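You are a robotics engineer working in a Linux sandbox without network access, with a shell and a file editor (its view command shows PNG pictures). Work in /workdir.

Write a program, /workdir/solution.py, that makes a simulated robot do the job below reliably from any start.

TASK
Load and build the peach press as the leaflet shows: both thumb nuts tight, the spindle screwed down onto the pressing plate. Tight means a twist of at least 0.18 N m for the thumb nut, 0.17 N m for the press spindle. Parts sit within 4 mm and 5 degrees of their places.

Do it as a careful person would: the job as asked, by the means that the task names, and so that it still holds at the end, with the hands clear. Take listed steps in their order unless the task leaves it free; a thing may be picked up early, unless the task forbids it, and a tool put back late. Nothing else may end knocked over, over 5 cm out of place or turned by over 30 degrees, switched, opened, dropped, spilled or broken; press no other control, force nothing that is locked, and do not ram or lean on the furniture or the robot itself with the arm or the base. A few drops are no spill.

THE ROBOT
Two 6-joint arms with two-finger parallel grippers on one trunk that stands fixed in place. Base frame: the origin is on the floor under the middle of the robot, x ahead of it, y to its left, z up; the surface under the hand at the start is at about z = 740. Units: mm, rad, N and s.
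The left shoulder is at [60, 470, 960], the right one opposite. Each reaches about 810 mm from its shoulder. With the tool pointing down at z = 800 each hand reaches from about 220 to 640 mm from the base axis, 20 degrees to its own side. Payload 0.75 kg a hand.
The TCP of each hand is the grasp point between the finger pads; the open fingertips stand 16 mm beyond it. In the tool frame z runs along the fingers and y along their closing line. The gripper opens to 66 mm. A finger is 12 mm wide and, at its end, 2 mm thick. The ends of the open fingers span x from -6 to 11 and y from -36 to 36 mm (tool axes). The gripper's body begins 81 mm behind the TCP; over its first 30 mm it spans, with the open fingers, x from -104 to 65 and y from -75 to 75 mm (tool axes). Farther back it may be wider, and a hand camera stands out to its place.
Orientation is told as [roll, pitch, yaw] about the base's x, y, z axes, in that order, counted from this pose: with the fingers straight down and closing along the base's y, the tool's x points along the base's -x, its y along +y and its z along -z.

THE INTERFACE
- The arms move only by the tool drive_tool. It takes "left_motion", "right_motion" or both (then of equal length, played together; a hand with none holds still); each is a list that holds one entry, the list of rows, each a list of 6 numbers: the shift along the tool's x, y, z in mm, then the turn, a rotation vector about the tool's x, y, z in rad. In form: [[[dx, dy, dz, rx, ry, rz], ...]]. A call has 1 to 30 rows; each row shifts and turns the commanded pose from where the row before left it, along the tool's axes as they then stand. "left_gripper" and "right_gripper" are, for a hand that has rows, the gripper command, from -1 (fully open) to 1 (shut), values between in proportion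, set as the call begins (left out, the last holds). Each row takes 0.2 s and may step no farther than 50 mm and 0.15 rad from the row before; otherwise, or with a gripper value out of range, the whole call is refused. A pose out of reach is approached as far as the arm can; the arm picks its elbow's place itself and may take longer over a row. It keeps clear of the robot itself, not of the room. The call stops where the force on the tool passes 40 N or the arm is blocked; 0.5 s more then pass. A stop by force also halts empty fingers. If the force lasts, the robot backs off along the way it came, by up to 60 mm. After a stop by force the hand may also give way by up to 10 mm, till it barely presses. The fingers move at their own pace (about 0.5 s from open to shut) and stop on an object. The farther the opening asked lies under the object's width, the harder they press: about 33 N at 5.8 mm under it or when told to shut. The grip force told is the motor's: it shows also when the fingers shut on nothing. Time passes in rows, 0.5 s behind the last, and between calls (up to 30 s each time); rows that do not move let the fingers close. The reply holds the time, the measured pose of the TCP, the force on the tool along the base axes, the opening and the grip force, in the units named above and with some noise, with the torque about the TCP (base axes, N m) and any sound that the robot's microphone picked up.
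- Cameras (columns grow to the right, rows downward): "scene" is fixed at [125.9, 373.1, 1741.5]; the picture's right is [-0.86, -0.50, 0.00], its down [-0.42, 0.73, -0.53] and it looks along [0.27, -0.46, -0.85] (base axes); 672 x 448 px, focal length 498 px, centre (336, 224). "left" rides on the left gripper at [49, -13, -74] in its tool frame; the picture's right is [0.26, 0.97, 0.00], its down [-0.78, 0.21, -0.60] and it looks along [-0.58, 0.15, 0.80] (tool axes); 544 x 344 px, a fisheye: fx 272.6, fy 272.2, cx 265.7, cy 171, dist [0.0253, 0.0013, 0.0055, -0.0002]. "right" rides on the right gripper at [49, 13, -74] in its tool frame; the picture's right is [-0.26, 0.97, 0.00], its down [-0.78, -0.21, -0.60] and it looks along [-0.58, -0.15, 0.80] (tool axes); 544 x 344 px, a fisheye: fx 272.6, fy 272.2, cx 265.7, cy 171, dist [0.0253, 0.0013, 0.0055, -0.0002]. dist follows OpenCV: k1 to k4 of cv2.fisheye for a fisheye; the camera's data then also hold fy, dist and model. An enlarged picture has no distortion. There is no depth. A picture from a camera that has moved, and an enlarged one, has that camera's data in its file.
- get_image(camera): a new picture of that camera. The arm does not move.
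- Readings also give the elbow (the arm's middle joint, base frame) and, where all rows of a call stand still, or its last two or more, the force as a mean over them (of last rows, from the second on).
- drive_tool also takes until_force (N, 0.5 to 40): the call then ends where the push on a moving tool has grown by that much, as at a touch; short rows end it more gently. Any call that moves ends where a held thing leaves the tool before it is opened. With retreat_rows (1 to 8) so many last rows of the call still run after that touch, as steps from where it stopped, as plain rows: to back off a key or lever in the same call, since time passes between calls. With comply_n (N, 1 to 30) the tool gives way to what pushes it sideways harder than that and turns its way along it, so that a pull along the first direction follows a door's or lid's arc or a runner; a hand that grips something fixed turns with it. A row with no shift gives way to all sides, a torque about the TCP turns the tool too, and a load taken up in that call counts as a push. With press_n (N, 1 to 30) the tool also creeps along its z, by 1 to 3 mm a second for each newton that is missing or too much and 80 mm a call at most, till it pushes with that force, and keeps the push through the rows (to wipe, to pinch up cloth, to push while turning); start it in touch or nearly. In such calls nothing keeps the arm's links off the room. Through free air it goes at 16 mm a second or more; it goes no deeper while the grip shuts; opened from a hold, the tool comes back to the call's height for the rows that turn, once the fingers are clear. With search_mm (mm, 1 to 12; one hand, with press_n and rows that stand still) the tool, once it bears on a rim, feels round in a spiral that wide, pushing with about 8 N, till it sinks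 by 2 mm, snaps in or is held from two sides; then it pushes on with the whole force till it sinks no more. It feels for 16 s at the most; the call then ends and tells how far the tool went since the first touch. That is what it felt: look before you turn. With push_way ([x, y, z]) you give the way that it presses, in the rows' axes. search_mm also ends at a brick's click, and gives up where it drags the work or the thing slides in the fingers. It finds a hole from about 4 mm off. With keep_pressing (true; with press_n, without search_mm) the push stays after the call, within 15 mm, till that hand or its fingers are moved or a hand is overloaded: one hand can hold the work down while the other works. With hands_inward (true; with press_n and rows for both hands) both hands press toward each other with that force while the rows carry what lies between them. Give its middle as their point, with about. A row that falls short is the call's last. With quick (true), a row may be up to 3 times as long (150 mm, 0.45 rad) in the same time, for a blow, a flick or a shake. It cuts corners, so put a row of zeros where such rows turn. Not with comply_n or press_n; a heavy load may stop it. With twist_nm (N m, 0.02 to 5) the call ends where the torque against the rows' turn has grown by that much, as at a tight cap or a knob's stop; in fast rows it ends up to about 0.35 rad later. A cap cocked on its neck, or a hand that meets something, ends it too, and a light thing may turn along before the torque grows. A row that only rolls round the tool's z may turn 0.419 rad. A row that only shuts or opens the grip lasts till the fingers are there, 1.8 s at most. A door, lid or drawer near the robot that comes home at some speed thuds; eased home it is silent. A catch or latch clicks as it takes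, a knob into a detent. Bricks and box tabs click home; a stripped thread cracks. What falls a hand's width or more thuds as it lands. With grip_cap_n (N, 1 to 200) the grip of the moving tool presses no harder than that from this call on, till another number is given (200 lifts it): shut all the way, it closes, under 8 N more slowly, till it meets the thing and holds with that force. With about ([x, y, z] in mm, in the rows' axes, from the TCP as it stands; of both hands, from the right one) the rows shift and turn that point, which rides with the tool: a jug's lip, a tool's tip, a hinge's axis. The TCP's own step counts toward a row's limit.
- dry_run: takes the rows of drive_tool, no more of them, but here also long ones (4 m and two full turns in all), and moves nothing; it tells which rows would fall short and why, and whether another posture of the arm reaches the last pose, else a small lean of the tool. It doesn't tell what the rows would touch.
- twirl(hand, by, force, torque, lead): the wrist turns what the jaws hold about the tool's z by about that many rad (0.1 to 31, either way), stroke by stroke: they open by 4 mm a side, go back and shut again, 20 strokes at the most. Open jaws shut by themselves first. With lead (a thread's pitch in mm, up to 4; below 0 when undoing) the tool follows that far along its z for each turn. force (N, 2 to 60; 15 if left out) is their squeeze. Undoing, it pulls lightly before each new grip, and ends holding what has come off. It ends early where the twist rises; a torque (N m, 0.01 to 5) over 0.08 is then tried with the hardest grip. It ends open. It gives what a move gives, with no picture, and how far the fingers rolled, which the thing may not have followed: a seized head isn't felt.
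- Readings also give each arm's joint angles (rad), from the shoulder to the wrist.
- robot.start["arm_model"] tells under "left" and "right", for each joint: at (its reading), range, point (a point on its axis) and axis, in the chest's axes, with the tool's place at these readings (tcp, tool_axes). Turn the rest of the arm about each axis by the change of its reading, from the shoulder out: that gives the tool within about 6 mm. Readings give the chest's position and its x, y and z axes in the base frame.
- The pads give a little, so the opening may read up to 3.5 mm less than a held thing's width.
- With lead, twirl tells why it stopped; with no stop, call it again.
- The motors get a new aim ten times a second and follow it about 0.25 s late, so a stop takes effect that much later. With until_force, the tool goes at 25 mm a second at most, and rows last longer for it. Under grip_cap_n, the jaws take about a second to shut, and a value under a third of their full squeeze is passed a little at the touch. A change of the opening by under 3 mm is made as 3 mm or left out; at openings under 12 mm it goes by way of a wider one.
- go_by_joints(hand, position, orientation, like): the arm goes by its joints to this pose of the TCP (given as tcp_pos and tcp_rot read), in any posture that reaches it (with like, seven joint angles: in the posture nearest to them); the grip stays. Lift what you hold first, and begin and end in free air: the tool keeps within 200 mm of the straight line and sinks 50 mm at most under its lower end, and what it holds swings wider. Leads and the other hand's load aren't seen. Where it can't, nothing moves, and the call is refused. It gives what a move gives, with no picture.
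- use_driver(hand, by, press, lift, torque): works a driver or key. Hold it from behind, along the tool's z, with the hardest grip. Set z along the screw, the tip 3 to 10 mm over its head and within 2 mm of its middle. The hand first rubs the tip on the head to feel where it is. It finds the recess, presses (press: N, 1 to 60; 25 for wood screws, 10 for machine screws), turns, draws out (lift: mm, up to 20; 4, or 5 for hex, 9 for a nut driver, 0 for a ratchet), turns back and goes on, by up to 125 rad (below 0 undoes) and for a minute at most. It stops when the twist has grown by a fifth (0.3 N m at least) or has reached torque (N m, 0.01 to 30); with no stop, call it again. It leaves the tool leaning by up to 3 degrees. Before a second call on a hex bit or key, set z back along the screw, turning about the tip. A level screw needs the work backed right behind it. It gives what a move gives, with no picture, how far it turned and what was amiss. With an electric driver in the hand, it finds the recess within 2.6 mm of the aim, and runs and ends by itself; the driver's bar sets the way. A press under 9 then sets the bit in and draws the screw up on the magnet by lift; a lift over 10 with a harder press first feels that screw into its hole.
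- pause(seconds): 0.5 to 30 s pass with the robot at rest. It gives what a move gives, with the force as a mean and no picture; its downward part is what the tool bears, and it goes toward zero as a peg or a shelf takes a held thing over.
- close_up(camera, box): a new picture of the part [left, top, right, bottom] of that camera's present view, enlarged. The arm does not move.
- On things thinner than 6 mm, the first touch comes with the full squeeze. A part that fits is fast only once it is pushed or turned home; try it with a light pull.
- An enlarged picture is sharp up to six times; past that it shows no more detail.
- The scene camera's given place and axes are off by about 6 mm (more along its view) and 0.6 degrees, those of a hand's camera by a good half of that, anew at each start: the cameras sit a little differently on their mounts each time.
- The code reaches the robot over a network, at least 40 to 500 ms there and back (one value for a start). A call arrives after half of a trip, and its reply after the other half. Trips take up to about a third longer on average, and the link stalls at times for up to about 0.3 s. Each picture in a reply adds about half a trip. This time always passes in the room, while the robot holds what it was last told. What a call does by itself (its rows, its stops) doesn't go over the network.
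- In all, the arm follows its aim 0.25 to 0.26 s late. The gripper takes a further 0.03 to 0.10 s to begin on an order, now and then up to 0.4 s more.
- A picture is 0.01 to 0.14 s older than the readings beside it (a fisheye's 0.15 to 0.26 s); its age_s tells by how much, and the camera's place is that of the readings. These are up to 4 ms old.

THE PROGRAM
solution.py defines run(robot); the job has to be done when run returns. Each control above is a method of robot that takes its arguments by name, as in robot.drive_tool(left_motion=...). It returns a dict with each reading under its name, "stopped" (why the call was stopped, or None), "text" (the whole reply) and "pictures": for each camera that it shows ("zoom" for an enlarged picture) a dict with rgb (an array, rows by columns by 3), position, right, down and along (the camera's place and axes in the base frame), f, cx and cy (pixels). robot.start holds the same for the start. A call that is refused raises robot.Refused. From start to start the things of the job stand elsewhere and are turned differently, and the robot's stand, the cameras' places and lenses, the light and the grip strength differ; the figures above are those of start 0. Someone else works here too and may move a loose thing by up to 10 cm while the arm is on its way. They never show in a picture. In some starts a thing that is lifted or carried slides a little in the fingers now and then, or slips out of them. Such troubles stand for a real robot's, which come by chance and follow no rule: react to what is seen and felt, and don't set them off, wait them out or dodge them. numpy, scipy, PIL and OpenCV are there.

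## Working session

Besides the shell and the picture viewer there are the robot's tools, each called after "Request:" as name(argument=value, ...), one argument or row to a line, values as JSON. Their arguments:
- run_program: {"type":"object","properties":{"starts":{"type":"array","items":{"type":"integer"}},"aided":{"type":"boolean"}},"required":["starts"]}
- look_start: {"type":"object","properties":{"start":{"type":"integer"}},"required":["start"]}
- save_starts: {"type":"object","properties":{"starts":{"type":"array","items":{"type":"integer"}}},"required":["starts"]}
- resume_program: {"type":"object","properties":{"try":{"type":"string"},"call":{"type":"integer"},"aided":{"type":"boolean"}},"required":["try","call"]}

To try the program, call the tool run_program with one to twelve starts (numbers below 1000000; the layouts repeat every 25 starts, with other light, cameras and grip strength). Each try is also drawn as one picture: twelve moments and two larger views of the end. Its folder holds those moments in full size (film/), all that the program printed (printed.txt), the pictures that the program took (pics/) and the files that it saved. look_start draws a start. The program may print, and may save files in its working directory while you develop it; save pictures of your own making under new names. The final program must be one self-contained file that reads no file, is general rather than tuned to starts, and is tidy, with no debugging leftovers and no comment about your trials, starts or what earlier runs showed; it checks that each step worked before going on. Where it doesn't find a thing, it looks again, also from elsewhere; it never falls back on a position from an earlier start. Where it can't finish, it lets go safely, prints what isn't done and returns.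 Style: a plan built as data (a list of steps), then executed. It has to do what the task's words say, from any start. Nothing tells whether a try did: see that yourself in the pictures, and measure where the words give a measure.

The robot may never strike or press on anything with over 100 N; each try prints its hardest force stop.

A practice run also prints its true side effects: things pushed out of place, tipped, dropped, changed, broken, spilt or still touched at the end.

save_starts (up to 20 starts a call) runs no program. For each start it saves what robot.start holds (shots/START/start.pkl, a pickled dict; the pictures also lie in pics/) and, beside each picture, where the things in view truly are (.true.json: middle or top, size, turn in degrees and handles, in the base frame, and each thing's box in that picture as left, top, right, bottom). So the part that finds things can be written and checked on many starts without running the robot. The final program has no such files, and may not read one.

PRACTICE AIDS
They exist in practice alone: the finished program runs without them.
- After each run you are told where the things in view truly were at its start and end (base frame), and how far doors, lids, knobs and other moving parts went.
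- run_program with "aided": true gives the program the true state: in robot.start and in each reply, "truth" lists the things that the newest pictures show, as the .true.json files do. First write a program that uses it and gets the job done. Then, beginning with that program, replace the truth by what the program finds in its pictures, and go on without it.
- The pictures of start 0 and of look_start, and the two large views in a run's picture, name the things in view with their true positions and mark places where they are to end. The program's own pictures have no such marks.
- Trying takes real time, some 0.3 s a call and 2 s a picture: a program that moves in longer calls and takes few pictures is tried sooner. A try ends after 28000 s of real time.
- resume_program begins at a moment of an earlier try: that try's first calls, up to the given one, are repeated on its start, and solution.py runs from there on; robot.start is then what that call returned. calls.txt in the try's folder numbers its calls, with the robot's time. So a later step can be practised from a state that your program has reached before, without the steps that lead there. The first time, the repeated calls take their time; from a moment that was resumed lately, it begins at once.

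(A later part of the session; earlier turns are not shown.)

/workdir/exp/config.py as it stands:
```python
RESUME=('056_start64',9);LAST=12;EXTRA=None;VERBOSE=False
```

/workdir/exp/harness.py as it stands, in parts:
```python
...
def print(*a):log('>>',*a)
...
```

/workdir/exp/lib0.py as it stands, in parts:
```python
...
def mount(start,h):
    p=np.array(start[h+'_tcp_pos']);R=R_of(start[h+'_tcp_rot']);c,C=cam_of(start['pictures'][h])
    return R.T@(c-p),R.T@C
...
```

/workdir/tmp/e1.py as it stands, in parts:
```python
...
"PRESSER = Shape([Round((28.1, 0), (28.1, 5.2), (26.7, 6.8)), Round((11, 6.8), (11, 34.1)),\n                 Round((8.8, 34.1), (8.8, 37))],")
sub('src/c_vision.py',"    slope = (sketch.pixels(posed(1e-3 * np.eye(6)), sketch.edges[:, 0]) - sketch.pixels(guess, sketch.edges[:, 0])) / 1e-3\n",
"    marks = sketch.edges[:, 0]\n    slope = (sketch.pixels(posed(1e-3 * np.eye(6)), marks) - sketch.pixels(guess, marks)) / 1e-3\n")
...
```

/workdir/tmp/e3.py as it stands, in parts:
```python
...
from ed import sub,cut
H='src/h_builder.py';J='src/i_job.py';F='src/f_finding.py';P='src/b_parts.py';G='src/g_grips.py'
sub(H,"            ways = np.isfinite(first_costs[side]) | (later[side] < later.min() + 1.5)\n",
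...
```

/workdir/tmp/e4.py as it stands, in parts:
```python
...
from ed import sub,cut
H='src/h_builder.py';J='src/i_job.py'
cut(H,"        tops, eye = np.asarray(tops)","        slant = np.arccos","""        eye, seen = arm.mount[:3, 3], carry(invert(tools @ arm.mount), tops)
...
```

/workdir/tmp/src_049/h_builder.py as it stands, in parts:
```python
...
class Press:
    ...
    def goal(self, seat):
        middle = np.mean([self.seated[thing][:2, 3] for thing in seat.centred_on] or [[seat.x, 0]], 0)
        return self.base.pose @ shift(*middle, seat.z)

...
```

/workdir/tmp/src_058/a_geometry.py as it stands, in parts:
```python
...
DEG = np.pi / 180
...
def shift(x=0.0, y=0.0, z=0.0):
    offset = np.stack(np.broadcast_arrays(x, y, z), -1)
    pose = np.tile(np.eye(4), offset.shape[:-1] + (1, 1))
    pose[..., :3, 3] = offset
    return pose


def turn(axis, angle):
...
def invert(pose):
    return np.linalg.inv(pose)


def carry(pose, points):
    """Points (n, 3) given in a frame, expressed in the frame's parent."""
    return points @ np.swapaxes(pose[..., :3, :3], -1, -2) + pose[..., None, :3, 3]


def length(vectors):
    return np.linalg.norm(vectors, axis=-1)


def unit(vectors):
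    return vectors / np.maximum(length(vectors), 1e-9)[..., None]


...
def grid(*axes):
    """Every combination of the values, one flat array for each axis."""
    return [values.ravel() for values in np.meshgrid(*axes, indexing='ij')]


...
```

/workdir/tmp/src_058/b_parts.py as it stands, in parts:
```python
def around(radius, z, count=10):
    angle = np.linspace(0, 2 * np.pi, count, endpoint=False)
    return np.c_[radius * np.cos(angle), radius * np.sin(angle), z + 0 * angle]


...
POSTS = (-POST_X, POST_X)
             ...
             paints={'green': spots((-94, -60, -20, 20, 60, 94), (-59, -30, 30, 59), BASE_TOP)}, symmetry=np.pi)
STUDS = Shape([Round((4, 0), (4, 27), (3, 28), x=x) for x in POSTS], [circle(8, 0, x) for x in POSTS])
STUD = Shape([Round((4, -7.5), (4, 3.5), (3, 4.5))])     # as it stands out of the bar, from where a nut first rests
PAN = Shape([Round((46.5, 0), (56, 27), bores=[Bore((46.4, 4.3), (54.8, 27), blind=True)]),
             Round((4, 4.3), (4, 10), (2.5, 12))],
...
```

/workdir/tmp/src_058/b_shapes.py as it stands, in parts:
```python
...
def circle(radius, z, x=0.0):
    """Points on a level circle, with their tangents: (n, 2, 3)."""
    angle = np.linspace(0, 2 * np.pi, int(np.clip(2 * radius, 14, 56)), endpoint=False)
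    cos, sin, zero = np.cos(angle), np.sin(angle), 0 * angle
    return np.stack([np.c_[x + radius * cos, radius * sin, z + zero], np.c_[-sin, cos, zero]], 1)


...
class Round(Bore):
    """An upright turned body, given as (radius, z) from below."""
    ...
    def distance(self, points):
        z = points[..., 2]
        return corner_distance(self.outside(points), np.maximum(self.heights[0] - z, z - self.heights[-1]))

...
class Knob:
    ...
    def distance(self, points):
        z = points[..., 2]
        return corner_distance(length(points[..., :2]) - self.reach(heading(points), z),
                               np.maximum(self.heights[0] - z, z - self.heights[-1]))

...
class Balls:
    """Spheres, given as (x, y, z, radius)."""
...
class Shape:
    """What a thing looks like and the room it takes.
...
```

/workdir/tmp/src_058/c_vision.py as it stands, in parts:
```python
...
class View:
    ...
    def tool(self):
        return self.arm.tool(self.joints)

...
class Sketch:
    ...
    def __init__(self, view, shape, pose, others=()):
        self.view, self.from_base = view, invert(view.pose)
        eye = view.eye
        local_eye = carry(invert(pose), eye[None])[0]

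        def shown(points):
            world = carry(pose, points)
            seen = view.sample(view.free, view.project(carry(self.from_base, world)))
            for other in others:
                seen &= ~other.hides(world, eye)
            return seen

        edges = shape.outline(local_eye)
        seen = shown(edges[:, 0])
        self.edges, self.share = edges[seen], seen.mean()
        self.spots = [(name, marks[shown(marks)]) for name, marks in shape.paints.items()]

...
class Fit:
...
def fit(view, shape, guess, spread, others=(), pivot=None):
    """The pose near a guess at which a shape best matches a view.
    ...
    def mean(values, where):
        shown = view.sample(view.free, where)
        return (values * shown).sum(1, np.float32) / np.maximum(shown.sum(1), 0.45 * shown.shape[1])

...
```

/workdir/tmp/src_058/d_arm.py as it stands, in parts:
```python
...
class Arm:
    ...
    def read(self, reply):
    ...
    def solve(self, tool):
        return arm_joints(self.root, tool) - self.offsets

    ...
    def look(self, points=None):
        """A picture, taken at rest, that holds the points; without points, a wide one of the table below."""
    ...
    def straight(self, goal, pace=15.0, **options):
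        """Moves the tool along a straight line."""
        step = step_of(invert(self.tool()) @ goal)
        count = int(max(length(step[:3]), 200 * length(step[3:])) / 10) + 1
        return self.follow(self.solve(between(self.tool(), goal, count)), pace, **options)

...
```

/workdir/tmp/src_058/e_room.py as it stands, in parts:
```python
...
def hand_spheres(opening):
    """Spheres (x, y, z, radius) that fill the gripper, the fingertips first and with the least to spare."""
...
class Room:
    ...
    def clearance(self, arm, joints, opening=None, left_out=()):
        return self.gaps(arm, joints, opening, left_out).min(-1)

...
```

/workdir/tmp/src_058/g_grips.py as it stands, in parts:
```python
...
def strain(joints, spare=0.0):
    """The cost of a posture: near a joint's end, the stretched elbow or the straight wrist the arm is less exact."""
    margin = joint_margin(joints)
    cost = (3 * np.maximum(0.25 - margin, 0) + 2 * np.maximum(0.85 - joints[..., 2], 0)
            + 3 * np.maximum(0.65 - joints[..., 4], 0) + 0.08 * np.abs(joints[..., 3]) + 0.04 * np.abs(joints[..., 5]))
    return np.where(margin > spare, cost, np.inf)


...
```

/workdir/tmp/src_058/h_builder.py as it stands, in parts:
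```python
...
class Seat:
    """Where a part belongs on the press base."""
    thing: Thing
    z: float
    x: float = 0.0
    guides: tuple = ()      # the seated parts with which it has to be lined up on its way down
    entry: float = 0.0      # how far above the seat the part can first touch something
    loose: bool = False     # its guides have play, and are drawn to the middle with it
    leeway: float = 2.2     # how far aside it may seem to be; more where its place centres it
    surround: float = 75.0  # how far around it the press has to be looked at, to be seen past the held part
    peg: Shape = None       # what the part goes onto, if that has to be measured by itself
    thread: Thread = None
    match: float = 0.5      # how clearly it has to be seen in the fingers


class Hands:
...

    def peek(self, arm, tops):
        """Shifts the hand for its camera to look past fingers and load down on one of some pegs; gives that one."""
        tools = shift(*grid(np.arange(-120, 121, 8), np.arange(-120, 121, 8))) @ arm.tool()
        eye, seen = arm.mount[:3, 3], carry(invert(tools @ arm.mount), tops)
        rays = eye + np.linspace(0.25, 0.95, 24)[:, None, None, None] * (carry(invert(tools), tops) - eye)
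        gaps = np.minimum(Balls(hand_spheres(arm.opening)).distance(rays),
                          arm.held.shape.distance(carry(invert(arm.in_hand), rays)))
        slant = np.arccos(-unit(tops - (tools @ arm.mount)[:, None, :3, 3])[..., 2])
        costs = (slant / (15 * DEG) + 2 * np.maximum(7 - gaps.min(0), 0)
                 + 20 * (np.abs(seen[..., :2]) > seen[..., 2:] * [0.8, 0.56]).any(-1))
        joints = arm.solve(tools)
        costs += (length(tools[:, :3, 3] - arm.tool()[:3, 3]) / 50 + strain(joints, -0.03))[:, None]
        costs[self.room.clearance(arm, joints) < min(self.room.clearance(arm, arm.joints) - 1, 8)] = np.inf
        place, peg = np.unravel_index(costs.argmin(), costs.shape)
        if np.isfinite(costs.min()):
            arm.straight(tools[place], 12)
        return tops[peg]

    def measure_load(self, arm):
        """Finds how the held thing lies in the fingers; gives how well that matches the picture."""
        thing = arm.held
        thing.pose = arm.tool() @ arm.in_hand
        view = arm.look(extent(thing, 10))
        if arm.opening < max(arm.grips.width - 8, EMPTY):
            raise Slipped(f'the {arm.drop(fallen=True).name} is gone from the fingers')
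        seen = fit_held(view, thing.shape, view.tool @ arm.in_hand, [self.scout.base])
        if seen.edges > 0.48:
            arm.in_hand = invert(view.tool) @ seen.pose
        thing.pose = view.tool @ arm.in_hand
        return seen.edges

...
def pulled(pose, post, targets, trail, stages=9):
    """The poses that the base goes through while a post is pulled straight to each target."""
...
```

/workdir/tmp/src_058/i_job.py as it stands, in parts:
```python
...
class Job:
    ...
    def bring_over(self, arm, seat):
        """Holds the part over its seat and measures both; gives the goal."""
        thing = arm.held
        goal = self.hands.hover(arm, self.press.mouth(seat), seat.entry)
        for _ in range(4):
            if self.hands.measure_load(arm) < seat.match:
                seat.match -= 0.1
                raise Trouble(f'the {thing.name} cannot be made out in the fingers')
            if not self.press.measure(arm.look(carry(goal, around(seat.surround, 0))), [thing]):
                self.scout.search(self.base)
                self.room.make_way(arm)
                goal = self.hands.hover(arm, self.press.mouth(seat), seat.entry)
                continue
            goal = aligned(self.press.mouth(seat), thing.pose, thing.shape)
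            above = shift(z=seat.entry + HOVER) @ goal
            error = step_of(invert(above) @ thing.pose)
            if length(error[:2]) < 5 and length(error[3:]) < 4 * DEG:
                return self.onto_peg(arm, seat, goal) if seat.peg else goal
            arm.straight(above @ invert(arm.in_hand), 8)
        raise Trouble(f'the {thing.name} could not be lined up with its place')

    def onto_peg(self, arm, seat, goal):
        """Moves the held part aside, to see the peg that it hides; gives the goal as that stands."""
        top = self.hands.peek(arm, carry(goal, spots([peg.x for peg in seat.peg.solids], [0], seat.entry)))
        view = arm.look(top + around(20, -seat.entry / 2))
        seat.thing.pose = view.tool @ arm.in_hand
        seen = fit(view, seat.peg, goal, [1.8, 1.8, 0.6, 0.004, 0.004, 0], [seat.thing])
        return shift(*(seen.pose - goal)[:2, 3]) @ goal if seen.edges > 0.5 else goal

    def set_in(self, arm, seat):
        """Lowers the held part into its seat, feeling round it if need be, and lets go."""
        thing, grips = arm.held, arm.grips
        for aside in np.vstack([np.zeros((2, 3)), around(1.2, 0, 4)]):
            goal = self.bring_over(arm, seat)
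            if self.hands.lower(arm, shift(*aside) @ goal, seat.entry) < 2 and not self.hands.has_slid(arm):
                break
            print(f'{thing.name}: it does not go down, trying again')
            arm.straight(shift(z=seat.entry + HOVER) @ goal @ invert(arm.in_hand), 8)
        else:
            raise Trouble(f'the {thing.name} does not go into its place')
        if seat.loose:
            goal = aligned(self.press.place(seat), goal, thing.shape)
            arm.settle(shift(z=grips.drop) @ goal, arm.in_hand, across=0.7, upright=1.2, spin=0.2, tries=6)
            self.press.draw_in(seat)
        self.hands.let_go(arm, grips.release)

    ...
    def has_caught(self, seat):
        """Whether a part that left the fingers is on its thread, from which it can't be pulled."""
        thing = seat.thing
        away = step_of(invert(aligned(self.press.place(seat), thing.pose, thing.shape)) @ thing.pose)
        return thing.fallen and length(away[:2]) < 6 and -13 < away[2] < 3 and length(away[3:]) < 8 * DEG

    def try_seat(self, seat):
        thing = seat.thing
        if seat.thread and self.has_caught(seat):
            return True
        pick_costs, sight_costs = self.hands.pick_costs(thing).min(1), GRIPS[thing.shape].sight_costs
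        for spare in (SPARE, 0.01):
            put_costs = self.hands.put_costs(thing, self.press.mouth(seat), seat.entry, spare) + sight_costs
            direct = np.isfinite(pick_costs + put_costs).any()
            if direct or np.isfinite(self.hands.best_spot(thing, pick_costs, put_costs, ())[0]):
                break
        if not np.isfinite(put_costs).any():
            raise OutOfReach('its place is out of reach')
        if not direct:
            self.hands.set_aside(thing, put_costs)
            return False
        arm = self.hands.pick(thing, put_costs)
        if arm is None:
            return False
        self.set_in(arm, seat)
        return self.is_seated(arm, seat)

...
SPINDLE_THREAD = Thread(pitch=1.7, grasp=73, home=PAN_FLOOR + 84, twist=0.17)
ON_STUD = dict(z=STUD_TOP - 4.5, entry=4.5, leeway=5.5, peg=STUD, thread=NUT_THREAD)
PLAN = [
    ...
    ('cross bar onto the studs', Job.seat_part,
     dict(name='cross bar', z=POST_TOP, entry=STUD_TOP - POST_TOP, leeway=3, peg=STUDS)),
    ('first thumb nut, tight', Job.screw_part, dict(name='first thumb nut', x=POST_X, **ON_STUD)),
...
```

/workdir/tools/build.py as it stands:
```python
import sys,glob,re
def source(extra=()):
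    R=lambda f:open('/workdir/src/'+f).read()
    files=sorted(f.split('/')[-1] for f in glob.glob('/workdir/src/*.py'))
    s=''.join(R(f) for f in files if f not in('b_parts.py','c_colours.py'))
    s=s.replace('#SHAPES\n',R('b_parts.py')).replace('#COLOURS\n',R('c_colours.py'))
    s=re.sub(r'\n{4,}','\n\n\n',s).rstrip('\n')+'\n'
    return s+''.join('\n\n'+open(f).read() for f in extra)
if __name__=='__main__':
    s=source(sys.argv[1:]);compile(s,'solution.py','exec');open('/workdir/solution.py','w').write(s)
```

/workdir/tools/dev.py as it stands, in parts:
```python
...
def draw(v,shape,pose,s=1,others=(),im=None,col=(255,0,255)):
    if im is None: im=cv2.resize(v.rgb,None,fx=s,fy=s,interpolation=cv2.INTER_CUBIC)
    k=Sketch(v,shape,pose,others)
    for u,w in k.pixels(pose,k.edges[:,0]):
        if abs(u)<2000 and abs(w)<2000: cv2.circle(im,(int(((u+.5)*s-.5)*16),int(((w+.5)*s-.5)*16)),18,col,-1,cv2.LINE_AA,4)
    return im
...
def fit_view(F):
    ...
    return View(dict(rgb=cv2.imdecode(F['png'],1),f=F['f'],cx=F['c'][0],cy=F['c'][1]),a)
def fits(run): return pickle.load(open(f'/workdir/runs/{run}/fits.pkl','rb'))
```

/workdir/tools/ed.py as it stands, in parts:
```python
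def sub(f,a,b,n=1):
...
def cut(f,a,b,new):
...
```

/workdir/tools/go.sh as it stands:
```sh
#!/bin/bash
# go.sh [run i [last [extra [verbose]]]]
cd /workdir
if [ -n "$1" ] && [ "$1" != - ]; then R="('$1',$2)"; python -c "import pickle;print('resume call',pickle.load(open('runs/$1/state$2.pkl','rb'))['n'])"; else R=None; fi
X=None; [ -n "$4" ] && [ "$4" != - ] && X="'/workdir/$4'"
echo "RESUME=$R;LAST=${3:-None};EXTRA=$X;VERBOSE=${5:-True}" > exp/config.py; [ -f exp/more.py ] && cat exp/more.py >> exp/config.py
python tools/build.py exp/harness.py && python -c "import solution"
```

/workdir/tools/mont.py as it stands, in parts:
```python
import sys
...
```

```bash
cd /workdir && cat > tmp/t71.py <<'E'
exec(open('/workdir/tools/dev.py').read())
Fs=[f for f in fits('058_start64') if f['name']=='STUDS']
cands={
 'old':Shape([Round((4,0),(4,27),(3,28))],[circle(8,0)]),
 'a':Shape([Round((3.9,0),(3.9,26.8),(2.9,28))],[circle(7.2,0),circle(8,-0.8)]),
 'b':Shape([Round((4,0),(4,26.5),(2.9,28))],[circle(7.2,0),circle(8,-0.8)]),
 'c':Shape([Round((3.8,0),(3.8,26.8),(2.8,28))],[circle(7.3,0)]),
 'd':Shape([Round((4,0),(4,26.5),(2.9,28))],[circle(7.2,0)]),
 'e':Shape([Round((8,-25),(8,-0.8),(7.2,0)),Round((4,0),(4,26.5),(2.9,28))]),
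 'f':Shape([Round((8,-25),(8,-0.7),(7.3,0)),Round((3.9,0),(3.9,26.7),(2.9,28))]),
}
ims=[]
for k,sh in cands.items():
    out=[]
    for f in Fs:
        v=fit_view(f)
        x=min(POSTS,key=lambda x:length((f['guess']@shift(x))[:3,3]-v.eye))
        g=f['guess']@shift(x)
        r=fit(v,sh,g,[1.8,1.8,.6,.004,.004,0])
        out.append(f'{r.edges:.2f} {(r.pose-g)[:3,3].round(1)}')
        if k in 'ef':ims.append(draw(v,sh,r.pose,1))
    print(k,*out)
cv2.imwrite('tmp/m.png',np.vstack([np.hstack(ims[:4]),np.hstack(ims[4:])])[::,::,::-1])
E
python tmp/t71.py
```

```text
old 0.69 [-0.1  0.7  0.2] 0.71 [-0.2  0.6 -0.4] 0.41 [ 2.   4.5 -0.1] 0.62 [3.  3.1 0.1]
a 0.61 [-0.2  0.7  0.4] 0.69 [-0.2  0.6  0. ] 0.56 [ 2.3  4.4 -0.3] 0.76 [2.8 3.1 0.1]
b 0.69 [-0.2  0.7  0.1] 0.73 [-0.3  0.6 -0.1] 0.45 [ 2.4  4.3 -0.5] 0.77 [ 2.9  3.1 -0.2]
c 0.47 [-0.1  0.6 -0.1] 0.50 [-0.3  0.4 -0.1] 0.44 [2.  4.6 0.2] 0.57 [ 2.9  2.9 -0.3]
d 0.67 [-0.2  0.7 -0.1] 0.70 [-0.3  0.6 -0.1] 0.40 [ 2.3  4.3 -0.3] 0.74 [ 2.9  3.1 -0. ]
e 0.66 [-0.2  0.7  0.2] 0.71 [-0.3  0.6 -0.1] 0.48 [ 2.4  4.2 -0.7] 0.77 [ 2.9  3.1 -0.1]
f 0.57 [-0.2  0.7  0.2] 0.64 [-0.3  0.6 -0.1] 0.45 [ 2.4  4.2 -0.6] 0.73 [2.8 3.  0.1]
```

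```bash
cd /workdir && cat > tmp/e.py <<'E'
import sys;sys.path.insert(0,'tools')
from ed import *
cut('src/b_parts.py',"STUDS = Shape(","PAN = Shape(",
"""BARE_STUD = Shape([Round((8, -25), (8, -0.8), (7.2, 0)), Round((4, 0), (4, 26.5), (2.9, 28))])
STUD_END = Shape([Round((4, -7.5), (4, 3.5), (3, 4.5))])    # over the bar, counted from where a nut first rests
""")
sub('src/h_builder.py',"    peg: Shape = None       # what the part goes onto, if that has to be measured by itself\n",
"    peg: Shape = None       # what the part goes onto, if that has to be measured by itself\n    holes: tuple = (0.0,)   # where along the part such pegs go through it\n")
cut('src/h_builder.py',"    def peek(self","    def measure_load(",'''    def peek(self, arm, top, home):
        """Shifts the hand from its home pose, for its camera to look past fingers and load down on a peg's top."""
        tools = shift(*grid(np.arange(-160, 161, 8), np.arange(-160, 161, 8))) @ home
        eye, seen = arm.mount[:3, 3], carry(invert(tools @ arm.mount), top[None])[:, 0]
        rays = eye + np.linspace(0.25, 0.95, 24)[:, None, None] * (carry(invert(tools), top[None])[:, 0] - eye)
        gaps = np.minimum(Balls(hand_spheres(arm.opening)).distance(rays),
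                          arm.held.shape.distance(carry(invert(arm.in_hand), rays)))
        slant = np.arccos(-unit(top - (tools @ arm.mount)[:, :3, 3])[:, 2])
        joints = arm.solve(tools)
        costs = (slant / (15 * DEG) + 2 * np.maximum(7 - gaps.min(0), 0) + strain(joints, -0.03)
                 + 20 * (np.abs(seen[:, :2]) > seen[:, 2:] * [0.8, 0.56]).any(-1)
                 + length(tools[:, :3, 3] - home[:3, 3]) / 50)
        costs[self.room.clearance(arm, joints) < min(self.room.clearance(arm, arm.solve(home)) - 1, 8)] = np.inf
        if np.isfinite(costs.min()):
            arm.straight(tools[costs.argmin()], 12)

''')
cut('src/i_job.py',"    def onto_peg(self","    def set_in(",'''    def onto_pegs(self, arm, seat, goal):
        """Moves the held part aside, to see each peg that it hides; gives the goal as they stand."""
        home, holes, misses = arm.tool(), np.array(seat.holes), []
        for foot in goal @ shift(holes):
            top = foot[:3, 3] + [0, 0, seat.entry]
            self.hands.peek(arm, top, home)
            view = arm.look(top + around(20, -seat.entry / 2))
            seat.thing.pose = view.tool @ arm.in_hand
            seen = fit(view, seat.peg, foot, [1.8, 1.8, 0.6, 0.004, 0.004, 0], [seat.thing])
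            misses.append((seen.pose - foot)[:2, 3] * (seen.edges > 0.4))
        swing = holes @ misses @ goal[:2, 1] / max(holes @ holes, 1)
        return shift(*np.mean(misses, 0)) @ goal @ turn('z', swing)

''')
sub('src/i_job.py',"self.onto_peg(arm","self.onto_pegs(arm")
sub('src/i_job.py',"peg=STUD,","peg=STUD_END,")
sub('src/i_job.py',"peg=STUDS)","peg=BARE_STUD, holes=POSTS)")
sub('src/i_job.py','''"""Whether a part that left the fingers is on its thread, from which it can't be pulled."""''','''"""Whether a part that left the fingers has come onto its pegs or its thread."""''')
sub('src/i_job.py',"if seat.thread and self.has_caught(seat)","if (seat.peg or seat.thread) and self.has_caught(seat)")
sub('src/c_vision.py',"self.edges, self.share = edges[seen], seen.mean()","self.edges, self.share = edges[seen], seen.sum() / max(len(seen), 1)")
E
python tmp/e.py && grep -n "fallen" src/*.py | cut -c1-150; sed -n '/    def search/,/^class/p' src/f_finding.py | head -75
```

```text
src/b_shapes.py:184:        fallen = [turn('x', fall * DEG) @ shift(*-self.middle) for fall in self.falls]
src/b_shapes.py:185:        return self.rests + [shift(z=-carry(pose, self.creases[:, 0])[:, 2].min()) @ pose for pose in fallen]
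src/b_shapes.py:212:    fallen: bool = False
src/b_shapes.py:217:        return replace(self.shape, paints=dict(list(self.shape.paints.items())[:1])) if self.fallen else self.shape
src/b_shapes.py:221:        return self.shape.all_rests if self.fallen else self.shape.rests
src/d_arm.py:121:                    raise Slipped(f'the {self.drop(fallen=True).name} slipped out of the fingers')
src/d_arm.py:125:    def drop(self, fallen=False):
src/d_arm.py:128:        thing.pose, thing.fallen = self.tool() @ self.in_hand, thing.fallen or fallen
src/f_finding.py:42:        self.misses = []    # where a hand came for a fallen thing and did not see it
src/f_finding.py:74:        With a `spread` of its own, for an arm not yet calibrated or a fallen thing, a single view has to do.
src/f_finding.py:215:        """Tells from a close picture which way up a fallen thing lies; False if it is not there after all."""
src/f_finding.py:232:        if not thing.fallen or self.base.distance(carry(thing.pose, shape.creases[:, 0])).min() > 45:
src/f_finding.py:246:        self.misses += [thing.middle] * thing.fallen
src/f_finding.py:269:            if not any(found and (not thing.fallen or self.examine(thing)) for found in self.finds(thing)):
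src/f_finding.py:274:        if thing.shape.symmetry == np.pi and not thing.fallen:
src/g_grips.py:70:# A thing that has fallen over is taken up by one of these, for the other hand to take it from there.
src/h_builder.py:58:        seen = refit(view, shape, thing.pose, doubt(shape, 3, max(shape.wobble, 0.04 * thing.fallen)),
src/h_builder.py:115:            choices = [grips] + [odd for shape, odd in ODD_GRIPS if shape is thing.shape and thing.fallen]
src/h_builder.py:184:            thing.fallen = True
src/h_builder.py:344:            raise Slipped(f'the {arm.drop(fallen=True).name} is gone from the fingers')
src/i_job.py:130:            thing.fallen = True
src/i_job.py:148:        return thing.fallen and length(away[:2]) < 6 and -13 < away[2] < 3 and length(away[3:]) < 8 * DEG
src/i_job.py:227:                thing.fallen = True
    def search(self, thing, lost=True):
        """Looks for a thing that is not where it was: around that place first, then all over the table."""
        if lost:
            print(f'{thing.name}: looking for it again')
        last_pose = thing.pose
        self.room.floor += 70
        try:
            if not any(found and (not thing.fallen or self.examine(thing)) for found in self.finds(thing)):
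                thing.pose, self.mirages = last_pose, []
                raise Trouble(f'the {thing.name} is nowhere to be seen')
        finally:
            self.room.floor -= 70
        if thing.shape.symmetry == np.pi and not thing.fallen:
            thing.pose = aligned(thing.pose, last_pose, thing.shape)
        self.room.bed(thing)
```

```bash
cd /workdir && sed -i "s/entry=STUD_TOP - POST_TOP, leeway=3, peg=BARE_STUD/entry=STUD_TOP - POST_TOP, leeway=5.5, peg=BARE_STUD/" src/i_job.py && tools/go.sh 056_start64 9 12 - False && awk 'length>120 {print FILENAME": "FNR}' src/*.py
```

```text
resume call 606
```

Request:
resume_program(
  try="056_start64",
  call=606,
  aided=true,
)

```text
start 64: the program ran to its end; ended at 1292 s after 210 calls; force stops 0; side effects: none; picture: runs/059_start64/film.png
truly, at the start (base frame, mm): press base middle [551.0, -25.0, 811.0], turned -112.0 degrees; juice pan middle [346.0, 168.0, 753.0], turned 134.0 degrees; drain plate middle [532.0, 307.0, 764.0], turned -93.0 degrees; press sleeve middle [335.0, 333.0, 773.0], turned -101.0 degrees; peach ring middle [337.0, -272.0, 752.0], turned -90.0 degrees; divider plate middle [536.0, 392.0, 762.0], turned -93.0 degrees; peach ring middle [337.0, -348.0, 752.0], turned -90.0 degrees; pressing plate middle [528.0, 223.0, 779.0], turned -93.0 degrees; cross bar middle [435.0, -370.0, 748.0], turned -77.0 degrees; thumb nut middle [322.0, -453.0, 748.0], turned -42.0 degrees; thumb nut middle [253.0, -322.0, 748.0], turned -33.0 degrees; press spindle middle [624.0, -290.0, 771.0], turned 117.0 degrees; fruit dish middle [337.0, -310.0, 744.0], turned -90.0 degrees; spindle rest middle [612.0, -332.0, 760.0], turned -93.0 degrees; plate board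 middle [532.0, 307.0, 750.0], turned -93.0 degrees
truly, at the end (base frame, mm): press base middle [374.0, -57.0, 811.0], turned -41.0 degrees; juice pan middle [374.0, -58.0, 765.0], turned -140.0 degrees; press sleeve middle [373.0, -58.0, 789.0], turned -59.0 degrees; pressing plate middle [374.0, -59.0, 820.0], turned -14.0 degrees; cross bar middle [375.0, -58.0, 863.0], turned 139.0 degrees; thumb nut middle [316.0, -6.0, 879.0], turned 67.0 degrees; thumb nut middle [253.0, -322.0, 748.0], turned -33.0 degrees; press spindle middle [624.0, -290.0, 771.0], turned 117.0 degrees; fruit dish middle [337.0, -310.0, 744.0], turned -90.0 degrees; spindle rest middle [612.0, -332.0, 760.0], turned -93.0 degrees; plate board middle [532.0, 307.0, 750.0], turned -93.0 degrees
```

```bash
cd /workdir && cat runs/059_start64/log.txt | grep -v "stroke\|~\|torque grew" | cut -c1-150 | head -50
```

```text
[606 0s 0] == 10 cross bar onto the studs
[612 974s 10]   recheck BAR e0.89 p1.00 s0.86 moved [-1.9 -1.5  0. ] [-0.  -0.1 -0.3] truth [ 4.6 -5.9  0. ]
[623 988s 20]   grip right 29.8 20.7 tilt 0 q [0.21, 0.51, 1.94, 0.13, 0.7, 1.55]
[628 1001s 36]   measure_load BAR e0.87 p1.00 s0.61 moved [ 0.2  0.  -0.2] [ 0.   0.1 -0.6] truth [ 4.6 -3.8 -1.4]
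[628 1001s 36]   measure_load BAR e0.87 p1.00 s0.61 moved [ 0.2  0.  -0.2] [ 0.1  0.1 -0.6] truth [ 4.7 -3.8 -1.4]
[630 1003s 40]   measure PRESS e0.76 p0.52 s0.19 moved [-0.2  1.1 -1.1] [-0.1 -0.   0.4] truth [ 4.2 -6.1 -0.6]
[633 1009s 48]   onto_pegs BARE_STUD e0.72 p1.00 s0.85 moved [-0.5  3.7  0.1] [-0.2  0.2 -0. ] 
[636 1015s 56]   onto_pegs BARE_STUD e0.73 p1.00 s0.87 moved [-0.6  0.1  0.1] [-0.3  0.1 -0. ] 
[653 1033s 100]   measure_load BAR e0.87 p1.00 s0.57 moved [0.2 0.1 0.2] [ 0.7 -0.1  0.1] truth [ 4.2 -3.8 -0.6]
[653 1033s 101]   measure_load BAR e0.86 p1.00 s0.57 moved [0.2 0.2 0.1] [ 1.2 -0.   0.1] truth [ 4.2 -3.7 -0.6]
[658 1040s 110]   measure PRESS e0.61 p0.76 s0.41 moved [-0.4 -0.6  0.9] [-0.2 -0.1 -0.9] truth [ 4.8 -6.2  1.4]
[658 1040s 111]   is_seated BAR e0.87 p1.00 s0.77 moved [-0.8  1.6 -1.7] [-0.3 -0.4 -0.7] truth [ 4.1 -3.6 -0.8]
[658 1040s 111] == 11 first thumb nut, tight
[663 1050s 117]   recheck NUT e0.75 p0.62 s1.00 moved [ 0.9 -1.1  1.4] [-0. -0.  0.] truth [ 5.1 -6.4  1.9]
[670 1059s 123]   grip right 29.1 20.9 tilt 13 q [-0.0, 0.38, 2.25, 0.13, 0.74, -0.01]
[674 1069s 134]   measure_load NUT e0.79 p1.00 s0.74 moved [-0.2 -1.   0.6] [-0.6 -0.1  0.1] truth [ 5.  -3.9 -0.5]
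[674 1069s 134]   measure_load NUT e0.77 p1.00 s0.74 moved [-0.3 -1.   0.7] [-0.8  0.1  0.1] truth [ 5.1 -3.9 -0.5]
[676 1071s 137]   measure PRESS e0.62 p0.69 s0.56 moved [ 0.7  1.  -0.5] [ 0.2 -0.1 -0. ] truth [ 4. -6.  0.]
[679 1075s 143]   onto_pegs STUD_END e0.77 p1.00 s1.00 moved [ 0.6 -2.4  0.1] [ 0.  0. -0.] 
[689 1085s 161]   measure_load NUT e0.77 p1.00 s0.74 moved [-0.   0.  -0.5] [-0.2  0.2 -0. ] truth [ 4.8 -4.4 -0.9]
[689 1085s 161]   measure_load NUT e0.76 p1.00 s0.74 moved [-0.3 -0.2 -0.3] [-1.1  1.  -0. ] truth [ 5.  -4.4 -0.7]
[694 1092s 169]   measure PRESS e0.63 p0.74 s0.54 moved [ 0.8 -0.3 -0.3] [-0.2 -0.3 -0.5] truth [ 3.5 -5.8  0.2]
[694 1092s 169]   is_seated NUT e0.84 p0.95 s1.00 moved [ 1.5 -2.8 -1.5] [-0.6 -1.4 -0. ] truth [ 3.9 -3.  -1.4]
[699 1104s 178]   measure PRESS e0.75 p0.82 s0.26 moved [-0.5 -0.7 -0.2] [-0.7 -0.8 -0.7] truth [ 4.2 -6.5  0.3]
[699 1104s 178]   measure NUT e0.77 p0.65 s1.00 moved [0.  0.6 0.4] [ 0.2 -0.1 -0. ] truth [ 4.9 -4.1  1.2]
[708 1117s 192]   grip left 29.4 14.3 tilt 0 q [-1.07, 0.74, 0.98, 0.01, 1.44, -2.8]
[718 1131s 219]   measure NUT e0.78 p0.47 s1.00 moved [ 0.1  0.2 -0.5] [ 0.3 -0.1  0. ] truth [ 4.7 -4.1  0.5]
[719 1135s 227]   grip left 27.9 14.8 tilt 0 q [-1.07, 0.74, 0.98, 0.0, 1.45, -2.8]
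[725 1146s 250]   measure NUT e0.77 p0.46 s1.00 moved [ 0.1 -0.1 -0. ] [ 0.4 -0.3 -0. ] truth [ 4.7 -4.   0.4]
[729 1152s 260]   grip left 27.6 15.1 tilt 0 q [-1.07, 0.74, 0.99, 0.0, 1.44, -2.8]
[739 1167s 288]   measure NUT e0.79 p0.39 s1.00 moved [-0.  0. -0.] [0.1 0.3 0. ] truth [ 4.6 -4.   0.3]
[740 1171s 297]   grip left 27.6 14.0 tilt 0 q [-1.07, 0.73, 1.0, 0.0, 1.43, -2.8]
[750 1186s 322]   measure NUT e0.83 p0.59 s1.00 moved [-0.2  0.1  0. ] [ 0.2 -0.   0. ] truth [ 4.7 -4.2  0.2]
[753 1192s 330]   grip left 27.6 14.2 tilt 1 q [-1.07, 0.73, 1.01, 0.0, 1.42, -2.8]
[762 1209s 361]   measure NUT e0.80 p0.52 s1.00 moved [ 0.1 -0.2 -0.1] [-0.   0.1 -0. ] truth [ 4.7 -4.   1. ]
[764 1213s 370]   grip left 27.3 13.4 tilt 1 q [-1.07, 0.73, 1.01, 0.0, 1.41, -2.79]
[776 1236s 427]   measure NUT e0.82 p0.44 s1.00 moved [-0.1  0.2  0.1] [ 0.1  0.1 -0. ] truth [ 4.7 -4.2  1. ]
[779 1242s 437]   grip left 27.6 14.3 tilt 1 q [-1.07, 0.72, 1.02, 0.0, 1.4, -2.8]
[786 1256s 485]   measure NUT e0.84 p0.21 s1.00 moved [ 0.2 -0.6  0.1] [ 0.1 -0.   0. ] truth [ 4.9 -3.6  1.1]
[793 1265s 492]   measure NUT e0.81 p0.57 s1.00 moved [-0.2  0.5  0.1] [0.  0.1 0. ] truth [ 4.7 -4.1  1.2]
[803 1276s 503]   grip left 27.3 20.9 tilt 1 q [-1.07, 0.73, 1.01, 0.01, 1.4, -2.66]
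[813 1287s 550]   tighten 0.36 16 left -0.1 1/0 5/0 5/2 -0/2 21/3 30/6 36/6 36/8 34/9 37/10 34/11 39/13 39/14
[816 1292s 553] >> first thumb nut: tight at 0.36 N m
[816 1292s 553] == end
```

```bash
cd /workdir && tools/go.sh - - None - False
```

```text
(no output)
```

Request:
run_program(
  starts=[58,86,87,90,92,78,80,82],
  aided=true,
)

```text
start 58: the program ran to its end; ended at 1775 s after 1338 calls; force stops 0; side effects: none; picture: runs/060_start58/film.png
truly, at the start (base frame, mm): press base middle [542.0, 21.0, 811.0], turned 72.0 degrees; juice pan middle [358.0, 231.0, 753.0], turned 175.0 degrees; drain plate middle [589.0, 329.0, 764.0], turned -94.0 degrees; press sleeve middle [480.0, 259.0, 773.0], turned -32.0 degrees; peach ring middle [342.0, -294.0, 752.0], turned -87.0 degrees; divider plate middle [595.0, 414.0, 762.0], turned -94.0 degrees; peach ring middle [346.0, -370.0, 752.0], turned -87.0 degrees; pressing plate middle [583.0, 245.0, 779.0], turned -94.0 degrees; cross bar middle [390.0, -34.0, 748.0], turned 103.0 degrees; thumb nut middle [339.0, -173.0, 748.0], turned 25.0 degrees; thumb nut middle [536.0, -410.0, 748.0], turned -137.0 degrees; press spindle middle [493.0, -172.0, 756.0], turned 165.0 degrees; fruit dish middle [344.0, -332.0, 744.0], turned -87.0 degrees; plate board middle [589.0, 329.0, 750.0], turned -94.0 degrees
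truly, at the end (base frame, mm): press base middle [395.0, -53.0, 811.0], turned 136.0 degrees; juice pan middle [394.0, -54.0, 765.0], turned -21.0 degrees; drain plate middle [394.0, -53.0, 760.0], turned -90.0 degrees; press sleeve middle [395.0, -54.0, 789.0], turned 165.0 degrees; peach ring middle [393.0, -55.0, 772.0], turned -24.0 degrees; peach ring middle [395.0, -54.0, 793.0], turned -13.0 degrees; pressing plate middle [395.0, -53.0, 820.0], turned -150.0 degrees; cross bar middle [394.0, -52.0, 863.0], turned -44.0 degrees; thumb nut middle [450.0, -107.0, 879.0], turned 57.0 degrees; thumb nut middle [339.0, 2.0, 879.0], turned 37.0 degrees; press spindle middle [394.0, -52.0, 879.0], turned -144.0 degrees; fruit dish middle [344.0, -332.0, 744.0], turned -87.0 degrees; spindle rest middle [607.0, -310.0, 760.0], turned -90.0 degrees; plate board middle [589.0, 329.0, 750.0], turned -94.0 degrees

start 86: the program ran to its end; ended at 1832 s after 1241 calls; force stops 0; side effects: none; picture: runs/060_start86/film.png
truly, at the start (base frame, mm): press base middle [572.0, -145.0, 811.0], turned -104.0 degrees; juice pan middle [411.0, 76.0, 753.0], turned -161.0 degrees; drain plate middle [568.0, 116.0, 764.0], turned -104.0 degrees; press sleeve middle [503.0, 360.0, 773.0], turned -75.0 degrees; peach ring middle [378.0, -381.0, 752.0], turned -98.0 degrees; divider plate middle [589.0, 199.0, 762.0], turned -104.0 degrees; peach ring middle [368.0, -456.0, 752.0], turned -98.0 degrees; pressing plate middle [547.0, 34.0, 779.0], turned -104.0 degrees; cross bar middle [399.0, -272.0, 753.0], turned -77.0 degrees; thumb nut middle [433.0, -92.0, 748.0], turned -147.0 degrees; thumb nut middle [361.0, -571.0, 748.0], turned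 7.0 degrees; press spindle middle [457.0, -575.0, 756.0], turned -48.0 degrees; fruit dish middle [373.0, -419.0, 744.0], turned -98.0 degrees; spindle rest middle [557.0, -410.0, 760.0], turned -90.0 degrees; plate board middle [568.0, 116.0, 750.0], turned -104.0 degrees
truly, at the end (base frame, mm): press base middle [346.0, -132.0, 811.0], turned -178.0 degrees; juice pan middle [345.0, -132.0, 765.0], turned 43.0 degrees; drain plate middle [345.0, -131.0, 760.0], turned 91.0 degrees; press sleeve middle [346.0, -131.0, 789.0], turned -24.0 degrees; peach ring middle [347.0, -133.0, 793.0], turned -112.0 degrees; divider plate middle [345.0, -131.0, 782.0], turned 154.0 degrees; peach ring middle [346.0, -131.0, 772.0], turned -21.0 degrees; pressing plate middle [346.0, -130.0, 820.0], turned -175.0 degrees; cross bar middle [346.0, -131.0, 863.0], turned -178.0 degrees; thumb nut middle [424.0, -129.0, 879.0], turned -168.0 degrees; thumb nut middle [268.0, -134.0, 879.0], turned 57.0 degrees; press spindle middle [346.0, -131.0, 879.0], turned -146.0 degrees; fruit dish middle [373.0, -419.0, 744.0], turned -98.0 degrees; spindle rest middle [557.0, -410.0, 760.0], turned -90.0 degrees

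start 87: the program ran to its end; ended at 1589 s after 975 calls; force stops 0; side effects: none; picture: runs/060_start87/film.png
truly, at the start (base frame, mm): press base middle [308.0, -139.0, 811.0], turned 175.0 degrees; juice pan middle [352.0, 47.0, 753.0], turned -5.0 degrees; drain plate middle [581.0, 259.0, 764.0], turned -89.0 degrees; press sleeve middle [297.0, 332.0, 773.0], turned 2.0 degrees; peach ring middle [385.0, -404.0, 752.0], turned -115.0 degrees; divider plate middle [579.0, 344.0, 762.0], turned -89.0 degrees; peach ring middle [354.0, -473.0, 752.0], turned -115.0 degrees; pressing plate middle [582.0, 174.0, 779.0], turned -89.0 degrees; cross bar middle [306.0, -446.0, 753.0], turned 67.0 degrees; thumb nut middle [542.0, -40.0, 748.0], turned -129.0 degrees; thumb nut middle [618.0, -93.0, 748.0], turned -64.0 degrees; press spindle middle [589.0, -280.0, 756.0], turned 148.0 degrees; plate board middle [581.0, 259.0, 750.0], turned -89.0 degrees; fruit dish middle [369.0, -438.0, 744.0], turned -115.0 degrees; spindle rest middle [507.0, -360.0, 760.0], turned -90.0 degrees; leaflet middle [767.0, 2.0, 873.0], turned -93.0 degrees
truly, at the end (base frame, mm): press base middle [308.0, -139.0, 811.0], turned 175.0 degrees; juice pan middle [308.0, -140.0, 765.0], turned 8.0 degrees; drain plate middle [308.0, -139.0, 760.0], turned -93.0 degrees; press sleeve middle [309.0, -138.0, 789.0], turned 152.0 degrees; divider plate middle [308.0, -138.0, 782.0], turned -93.0 degrees; pressing plate middle [309.0, -140.0, 820.0], turned -154.0 degrees; cross bar middle [308.0, -140.0, 863.0], turned -5.0 degrees; thumb nut middle [230.0, -132.0, 879.0], turned 33.0 degrees; thumb nut middle [386.0, -146.0, 879.0], turned 21.0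 degrees; press spindle middle [308.0, -140.0, 879.0], turned -125.0 degrees; fruit dish middle [369.0, -438.0, 744.0], turned -115.0 degrees; spindle rest middle [507.0, -360.0, 760.0], turned -90.0 degrees

start 90: the program ran to its end; ended at 737 s after 524 calls; force stops 0; side effects: pp bar is still touched; picture: runs/060_start90/film.png
truly, at the start (base frame, mm): press base middle [432.0, -6.0, 811.0], turned -39.0 degrees; juice pan middle [263.0, 205.0, 753.0], turned 179.0 degrees; drain plate middle [448.0, 267.0, 764.0], turned -88.0 degrees; press sleeve middle [308.0, 387.0, 773.0], turned -177.0 degrees; peach ring middle [247.0, -241.0, 752.0], turned -103.0 degrees; divider plate middle [444.0, 352.0, 762.0], turned -88.0 degrees; peach ring middle [229.0, -315.0, 752.0], turned -103.0 degrees; pressing plate middle [451.0, 182.0, 779.0], turned -88.0 degrees; cross bar middle [303.0, -423.0, 748.0], turned 163.0 degrees; thumb nut middle [277.0, -123.0, 748.0], turned 104.0 degrees; thumb nut middle [363.0, -387.0, 748.0], turned 84.0 degrees; press spindle middle [705.0, -362.0, 756.0], turned -14.0 degrees; fruit dish middle [238.0, -278.0, 744.0], turned -103.0 degrees; spindle rest middle [457.0, -310.0, 760.0], turned -90.0 degrees; plate board middle [448.0, 267.0, 750.0], turned -88.0 degrees; leaflet middle [692.0, 65.0, 873.0], turned -84.0 degrees
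truly, at the end (base frame, mm): press base middle [308.0, -27.0, 811.0], turned -12.0 degrees; juice pan middle [308.0, -27.0, 765.0], turned -86.0 degrees; drain plate middle [307.0, -27.0, 760.0], turned 123.0 degrees; press sleeve middle [309.0, -28.0, 789.0], turned -117.0 degrees; peach ring middle [308.0, -29.0, 772.0], turned 4.0 degrees; peach ring middle [308.0, -27.0, 793.0], turned -87.0 degrees; pressing plate middle [308.0, -27.0, 820.0], turned -99.0 degrees; cross bar middle [323.0, -47.0, 887.0], turned 166.0 degrees; thumb nut middle [277.0, -123.0, 748.0], turned 104.0 degrees; thumb nut middle [363.0, -387.0, 748.0], turned 84.0 degrees; press spindle middle [705.0, -362.0, 756.0], turned -14.0 degrees; fruit dish middle [238.0, -278.0, 744.0], turned -103.0 degrees; spindle rest middle [457.0, -310.0, 760.0], turned -90.0 degrees; plate board middle [448.0, 267.0, 750.0], turned -88.0 degrees; leaflet middle [692.0, 65.0, 873.0], turned -84.0 degrees
FAILED 10 Trouble('the cross bar cannot be put down there as it is held')

start 92: the program ran to its end; ended at 1665 s after 1207 calls; force stops 0; side effects: none; picture: runs/060_start92/film.png
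truly, at the start (base frame, mm): press base middle [543.0, -23.0, 811.0], turned 104.0 degrees; juice pan middle [300.0, 84.0, 753.0], turned -47.0 degrees; drain plate middle [504.0, 235.0, 764.0], turned -93.0 degrees; press sleeve middle [401.0, 383.0, 773.0], turned 174.0 degrees; peach ring middle [268.0, -359.0, 752.0], turned -79.0 degrees; divider plate middle [508.0, 320.0, 762.0], turned -93.0 degrees; peach ring middle [283.0, -433.0, 752.0], turned -79.0 degrees; pressing plate middle [500.0, 150.0, 779.0], turned -93.0 degrees; cross bar middle [513.0, -335.0, 758.0], turned -169.0 degrees; thumb nut middle [309.0, -147.0, 748.0], turned 90.0 degrees; thumb nut middle [375.0, -127.0, 748.0], turned 161.0 degrees; press spindle middle [666.0, -518.0, 756.0], turned -134.0 degrees; plate board middle [504.0, 235.0, 750.0], turned -93.0 degrees; fruit dish middle [276.0, -396.0, 744.0], turned -79.0 degrees; spindle rest middle [434.0, -400.0, 760.0], turned -100.0 degrees
truly, at the end (base frame, mm): press base middle [326.0, -136.0, 811.0], turned 33.0 degrees; juice pan middle [325.0, -135.0, 765.0], turned 13.0 degrees; drain plate middle [326.0, -135.0, 760.0], turned -74.0 degrees; press sleeve middle [325.0, -134.0, 789.0], turned -31.0 degrees; divider plate middle [326.0, -135.0, 782.0], turned 89.0 degrees; pressing plate middle [325.0, -135.0, 820.0], turned -150.0 degrees; cross bar middle [325.0, -136.0, 863.0], turned 33.0 degrees; thumb nut middle [260.0, -178.0, 879.0], turned 44.0 degrees; thumb nut middle [391.0, -94.0, 879.0], turned 119.0 degrees; press spindle middle [325.0, -136.0, 879.0], turned -24.0 degrees; spindle rest middle [434.0, -400.0, 760.0], turned -100.0 degrees; fruit dish middle [276.0, -396.0, 744.0], turned -79.0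 degrees; plate board middle [504.0, 235.0, 750.0], turned -93.0 degrees

start 78: the program ran to its end; ended at 1625 s after 1051 calls; force stops 0; side effects: none; picture: runs/060_start78/film.png
truly, at the start (base frame, mm): press base middle [375.0, -105.0, 811.0], turned -73.0 degrees; juice pan middle [347.0, 135.0, 753.0], turned -53.0 degrees; drain plate middle [541.0, 257.0, 764.0], turned -106.0 degrees; press sleeve middle [328.0, 329.0, 773.0], turned 61.0 degrees; peach ring middle [260.0, -309.0, 752.0], turned -57.0 degrees; divider plate middle [565.0, 339.0, 762.0], turned -106.0 degrees; peach ring middle [302.0, -373.0, 752.0], turned -57.0 degrees; pressing plate middle [517.0, 176.0, 779.0], turned -106.0 degrees; cross bar middle [584.0, -100.0, 748.0], turned -83.0 degrees; thumb nut middle [669.0, -239.0, 748.0], turned -50.0 degrees; thumb nut middle [238.0, -40.0, 748.0], turned 82.0 degrees; press spindle middle [449.0, -286.0, 756.0], turned 102.0 degrees; fruit dish middle [281.0, -341.0, 744.0], turned -57.0 degrees; spindle rest middle [507.0, -360.0, 760.0], turned -90.0 degrees; plate board middle [541.0, 257.0, 750.0], turned -106.0 degrees; leaflet middle [740.0, 46.0, 873.0], turned -93.0 degrees
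truly, at the end (base frame, mm): press base middle [374.0, -103.0, 811.0], turned -73.0 degrees; juice pan middle [374.0, -103.0, 765.0], turned -112.0 degrees; drain plate middle [374.0, -102.0, 760.0], turned 138.0 degrees; press sleeve middle [374.0, -102.0, 789.0], turned -90.0 degrees; peach ring middle [374.0, -103.0, 772.0], turned -26.0 degrees; peach ring middle [374.0, -103.0, 793.0], turned 35.0 degrees; pressing plate middle [374.0, -102.0, 820.0], turned -73.0 degrees; cross bar middle [375.0, -103.0, 863.0], turned -73.0 degrees; thumb nut middle [397.0, -178.0, 879.0], turned 179.0 degrees; thumb nut middle [352.0, -28.0, 879.0], turned -33.0 degrees; press spindle middle [375.0, -103.0, 879.0], turned -122.0 degrees; spindle rest middle [507.0, -360.0, 760.0], turned -90.0 degrees; fruit dish middle [281.0, -341.0, 744.0], turned -57.0 degrees; plate board middle [541.0, 257.0, 750.0], turned -106.0 degrees

start 80: the program ran to its end; ended at 1707 s after 1048 calls; force stops 0; side effects: none; picture: runs/060_start80/film.png
truly, at the start (base frame, mm): press base middle [355.0, -33.0, 811.0], turned 40.0 degrees; juice pan middle [307.0, 171.0, 753.0], turned -99.0 degrees; drain plate middle [503.0, 281.0, 764.0], turned -99.0 degrees; press sleeve middle [325.0, 341.0, 773.0], turned -24.0 degrees; peach ring middle [318.0, -326.0, 752.0], turned -125.0 degrees; divider plate middle [516.0, 365.0, 762.0], turned -99.0 degrees; peach ring middle [275.0, -389.0, 752.0], turned -125.0 degrees; pressing plate middle [489.0, 197.0, 779.0], turned -99.0 degrees; cross bar middle [420.0, -260.0, 748.0], turned -96.0 degrees; thumb nut middle [418.0, -408.0, 748.0], turned 101.0 degrees; thumb nut middle [561.0, -22.0, 748.0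], turned 170.0 degrees; press spindle middle [657.0, -333.0, 756.0], turned 176.0 degrees; fruit dish middle [297.0, -357.0, 744.0], turned -125.0 degrees; plate board middle [503.0, 281.0, 750.0], turned -99.0 degrees; spindle rest middle [507.0, -310.0, 760.0], turned -90.0 degrees; leaflet middle [713.0, 75.0, 873.0], turned -91.0 degrees
truly, at the end (base frame, mm): press base middle [298.0, -82.0, 811.0], turned 37.0 degrees; juice pan middle [298.0, -82.0, 765.0], turned -49.0 degrees; press sleeve middle [298.0, -82.0, 789.0], turned 46.0 degrees; peach ring middle [297.0, -84.0, 793.0], turned -68.0 degrees; divider plate middle [297.0, -82.0, 782.0], turned -18.0 degrees; pressing plate middle [298.0, -82.0, 820.0], turned -129.0 degrees; cross bar middle [298.0, -82.0, 863.0], turned -143.0 degrees; thumb nut middle [361.0, -35.0, 879.0], turned 126.0 degrees; thumb nut middle [236.0, -129.0, 879.0], turned 1.0 degrees; press spindle middle [298.0, -82.0, 879.0], turned -67.0 degrees; fruit dish middle [297.0, -357.0, 744.0], turned -125.0 degrees; spindle rest middle [507.0, -310.0, 760.0], turned -90.0 degrees; plate board middle [503.0, 281.0, 750.0], turned -99.0 degrees

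start 82: the program ran to its end; ended at 1703 s after 1123 calls; force stops 1, the hardest at 40 N; side effects: none; picture: runs/060_start82/film.png
truly, at the start (base frame, mm): press base middle [437.0, -96.0, 811.0], turned 173.0 degrees; juice pan middle [399.0, 158.0, 753.0], turned 126.0 degrees; drain plate middle [617.0, 167.0, 764.0], turned -68.0 degrees; press sleeve middle [420.0, 294.0, 773.0], turned 109.0 degrees; peach ring middle [460.0, -254.0, 752.0], turned -90.0 degrees; divider plate middle [586.0, 246.0, 762.0], turned -68.0 degrees; peach ring middle [461.0, -330.0, 752.0], turned -90.0 degrees; pressing plate middle [649.0, 88.0, 779.0], turned -68.0 degrees; cross bar middle [701.0, -293.0, 748.0], turned 83.0 degrees; thumb nut middle [347.0, -264.0, 748.0], turned 49.0 degrees; thumb nut middle [739.0, -421.0, 748.0], turned -82.0 degrees; press spindle middle [572.0, -459.0, 756.0], turned 95.0 degrees; fruit dish middle [461.0, -292.0, 744.0], turned -90.0 degrees; spindle rest middle [605.0, -344.0, 760.0], turned -82.0 degrees
truly, at the end (base frame, mm): press base middle [383.0, -92.0, 811.0], turned 167.0 degrees; juice pan middle [383.0, -91.0, 765.0], turned 31.0 degrees; drain plate middle [383.0, -91.0, 760.0], turned -39.0 degrees; press sleeve middle [382.0, -90.0, 789.0], turned -67.0 degrees; peach ring middle [381.0, -90.0, 772.0], turned 152.0 degrees; divider plate middle [383.0, -89.0, 782.0], turned 175.0 degrees; peach ring middle [384.0, -90.0, 793.0], turned -74.0 degrees; pressing plate middle [382.0, -91.0, 820.0], turned -118.0 degrees; cross bar middle [383.0, -92.0, 863.0], turned 167.0 degrees; thumb nut middle [459.0, -109.0, 879.0], turned 131.0 degrees; thumb nut middle [307.0, -75.0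, 879.0], turned -121.0 degrees; press spindle middle [383.0, -92.0, 879.0], turned 148.0 degrees; fruit dish middle [461.0, -292.0, 744.0], turned -90.0 degrees; spindle rest middle [605.0, -344.0, 760.0], turned -82.0 degrees
```

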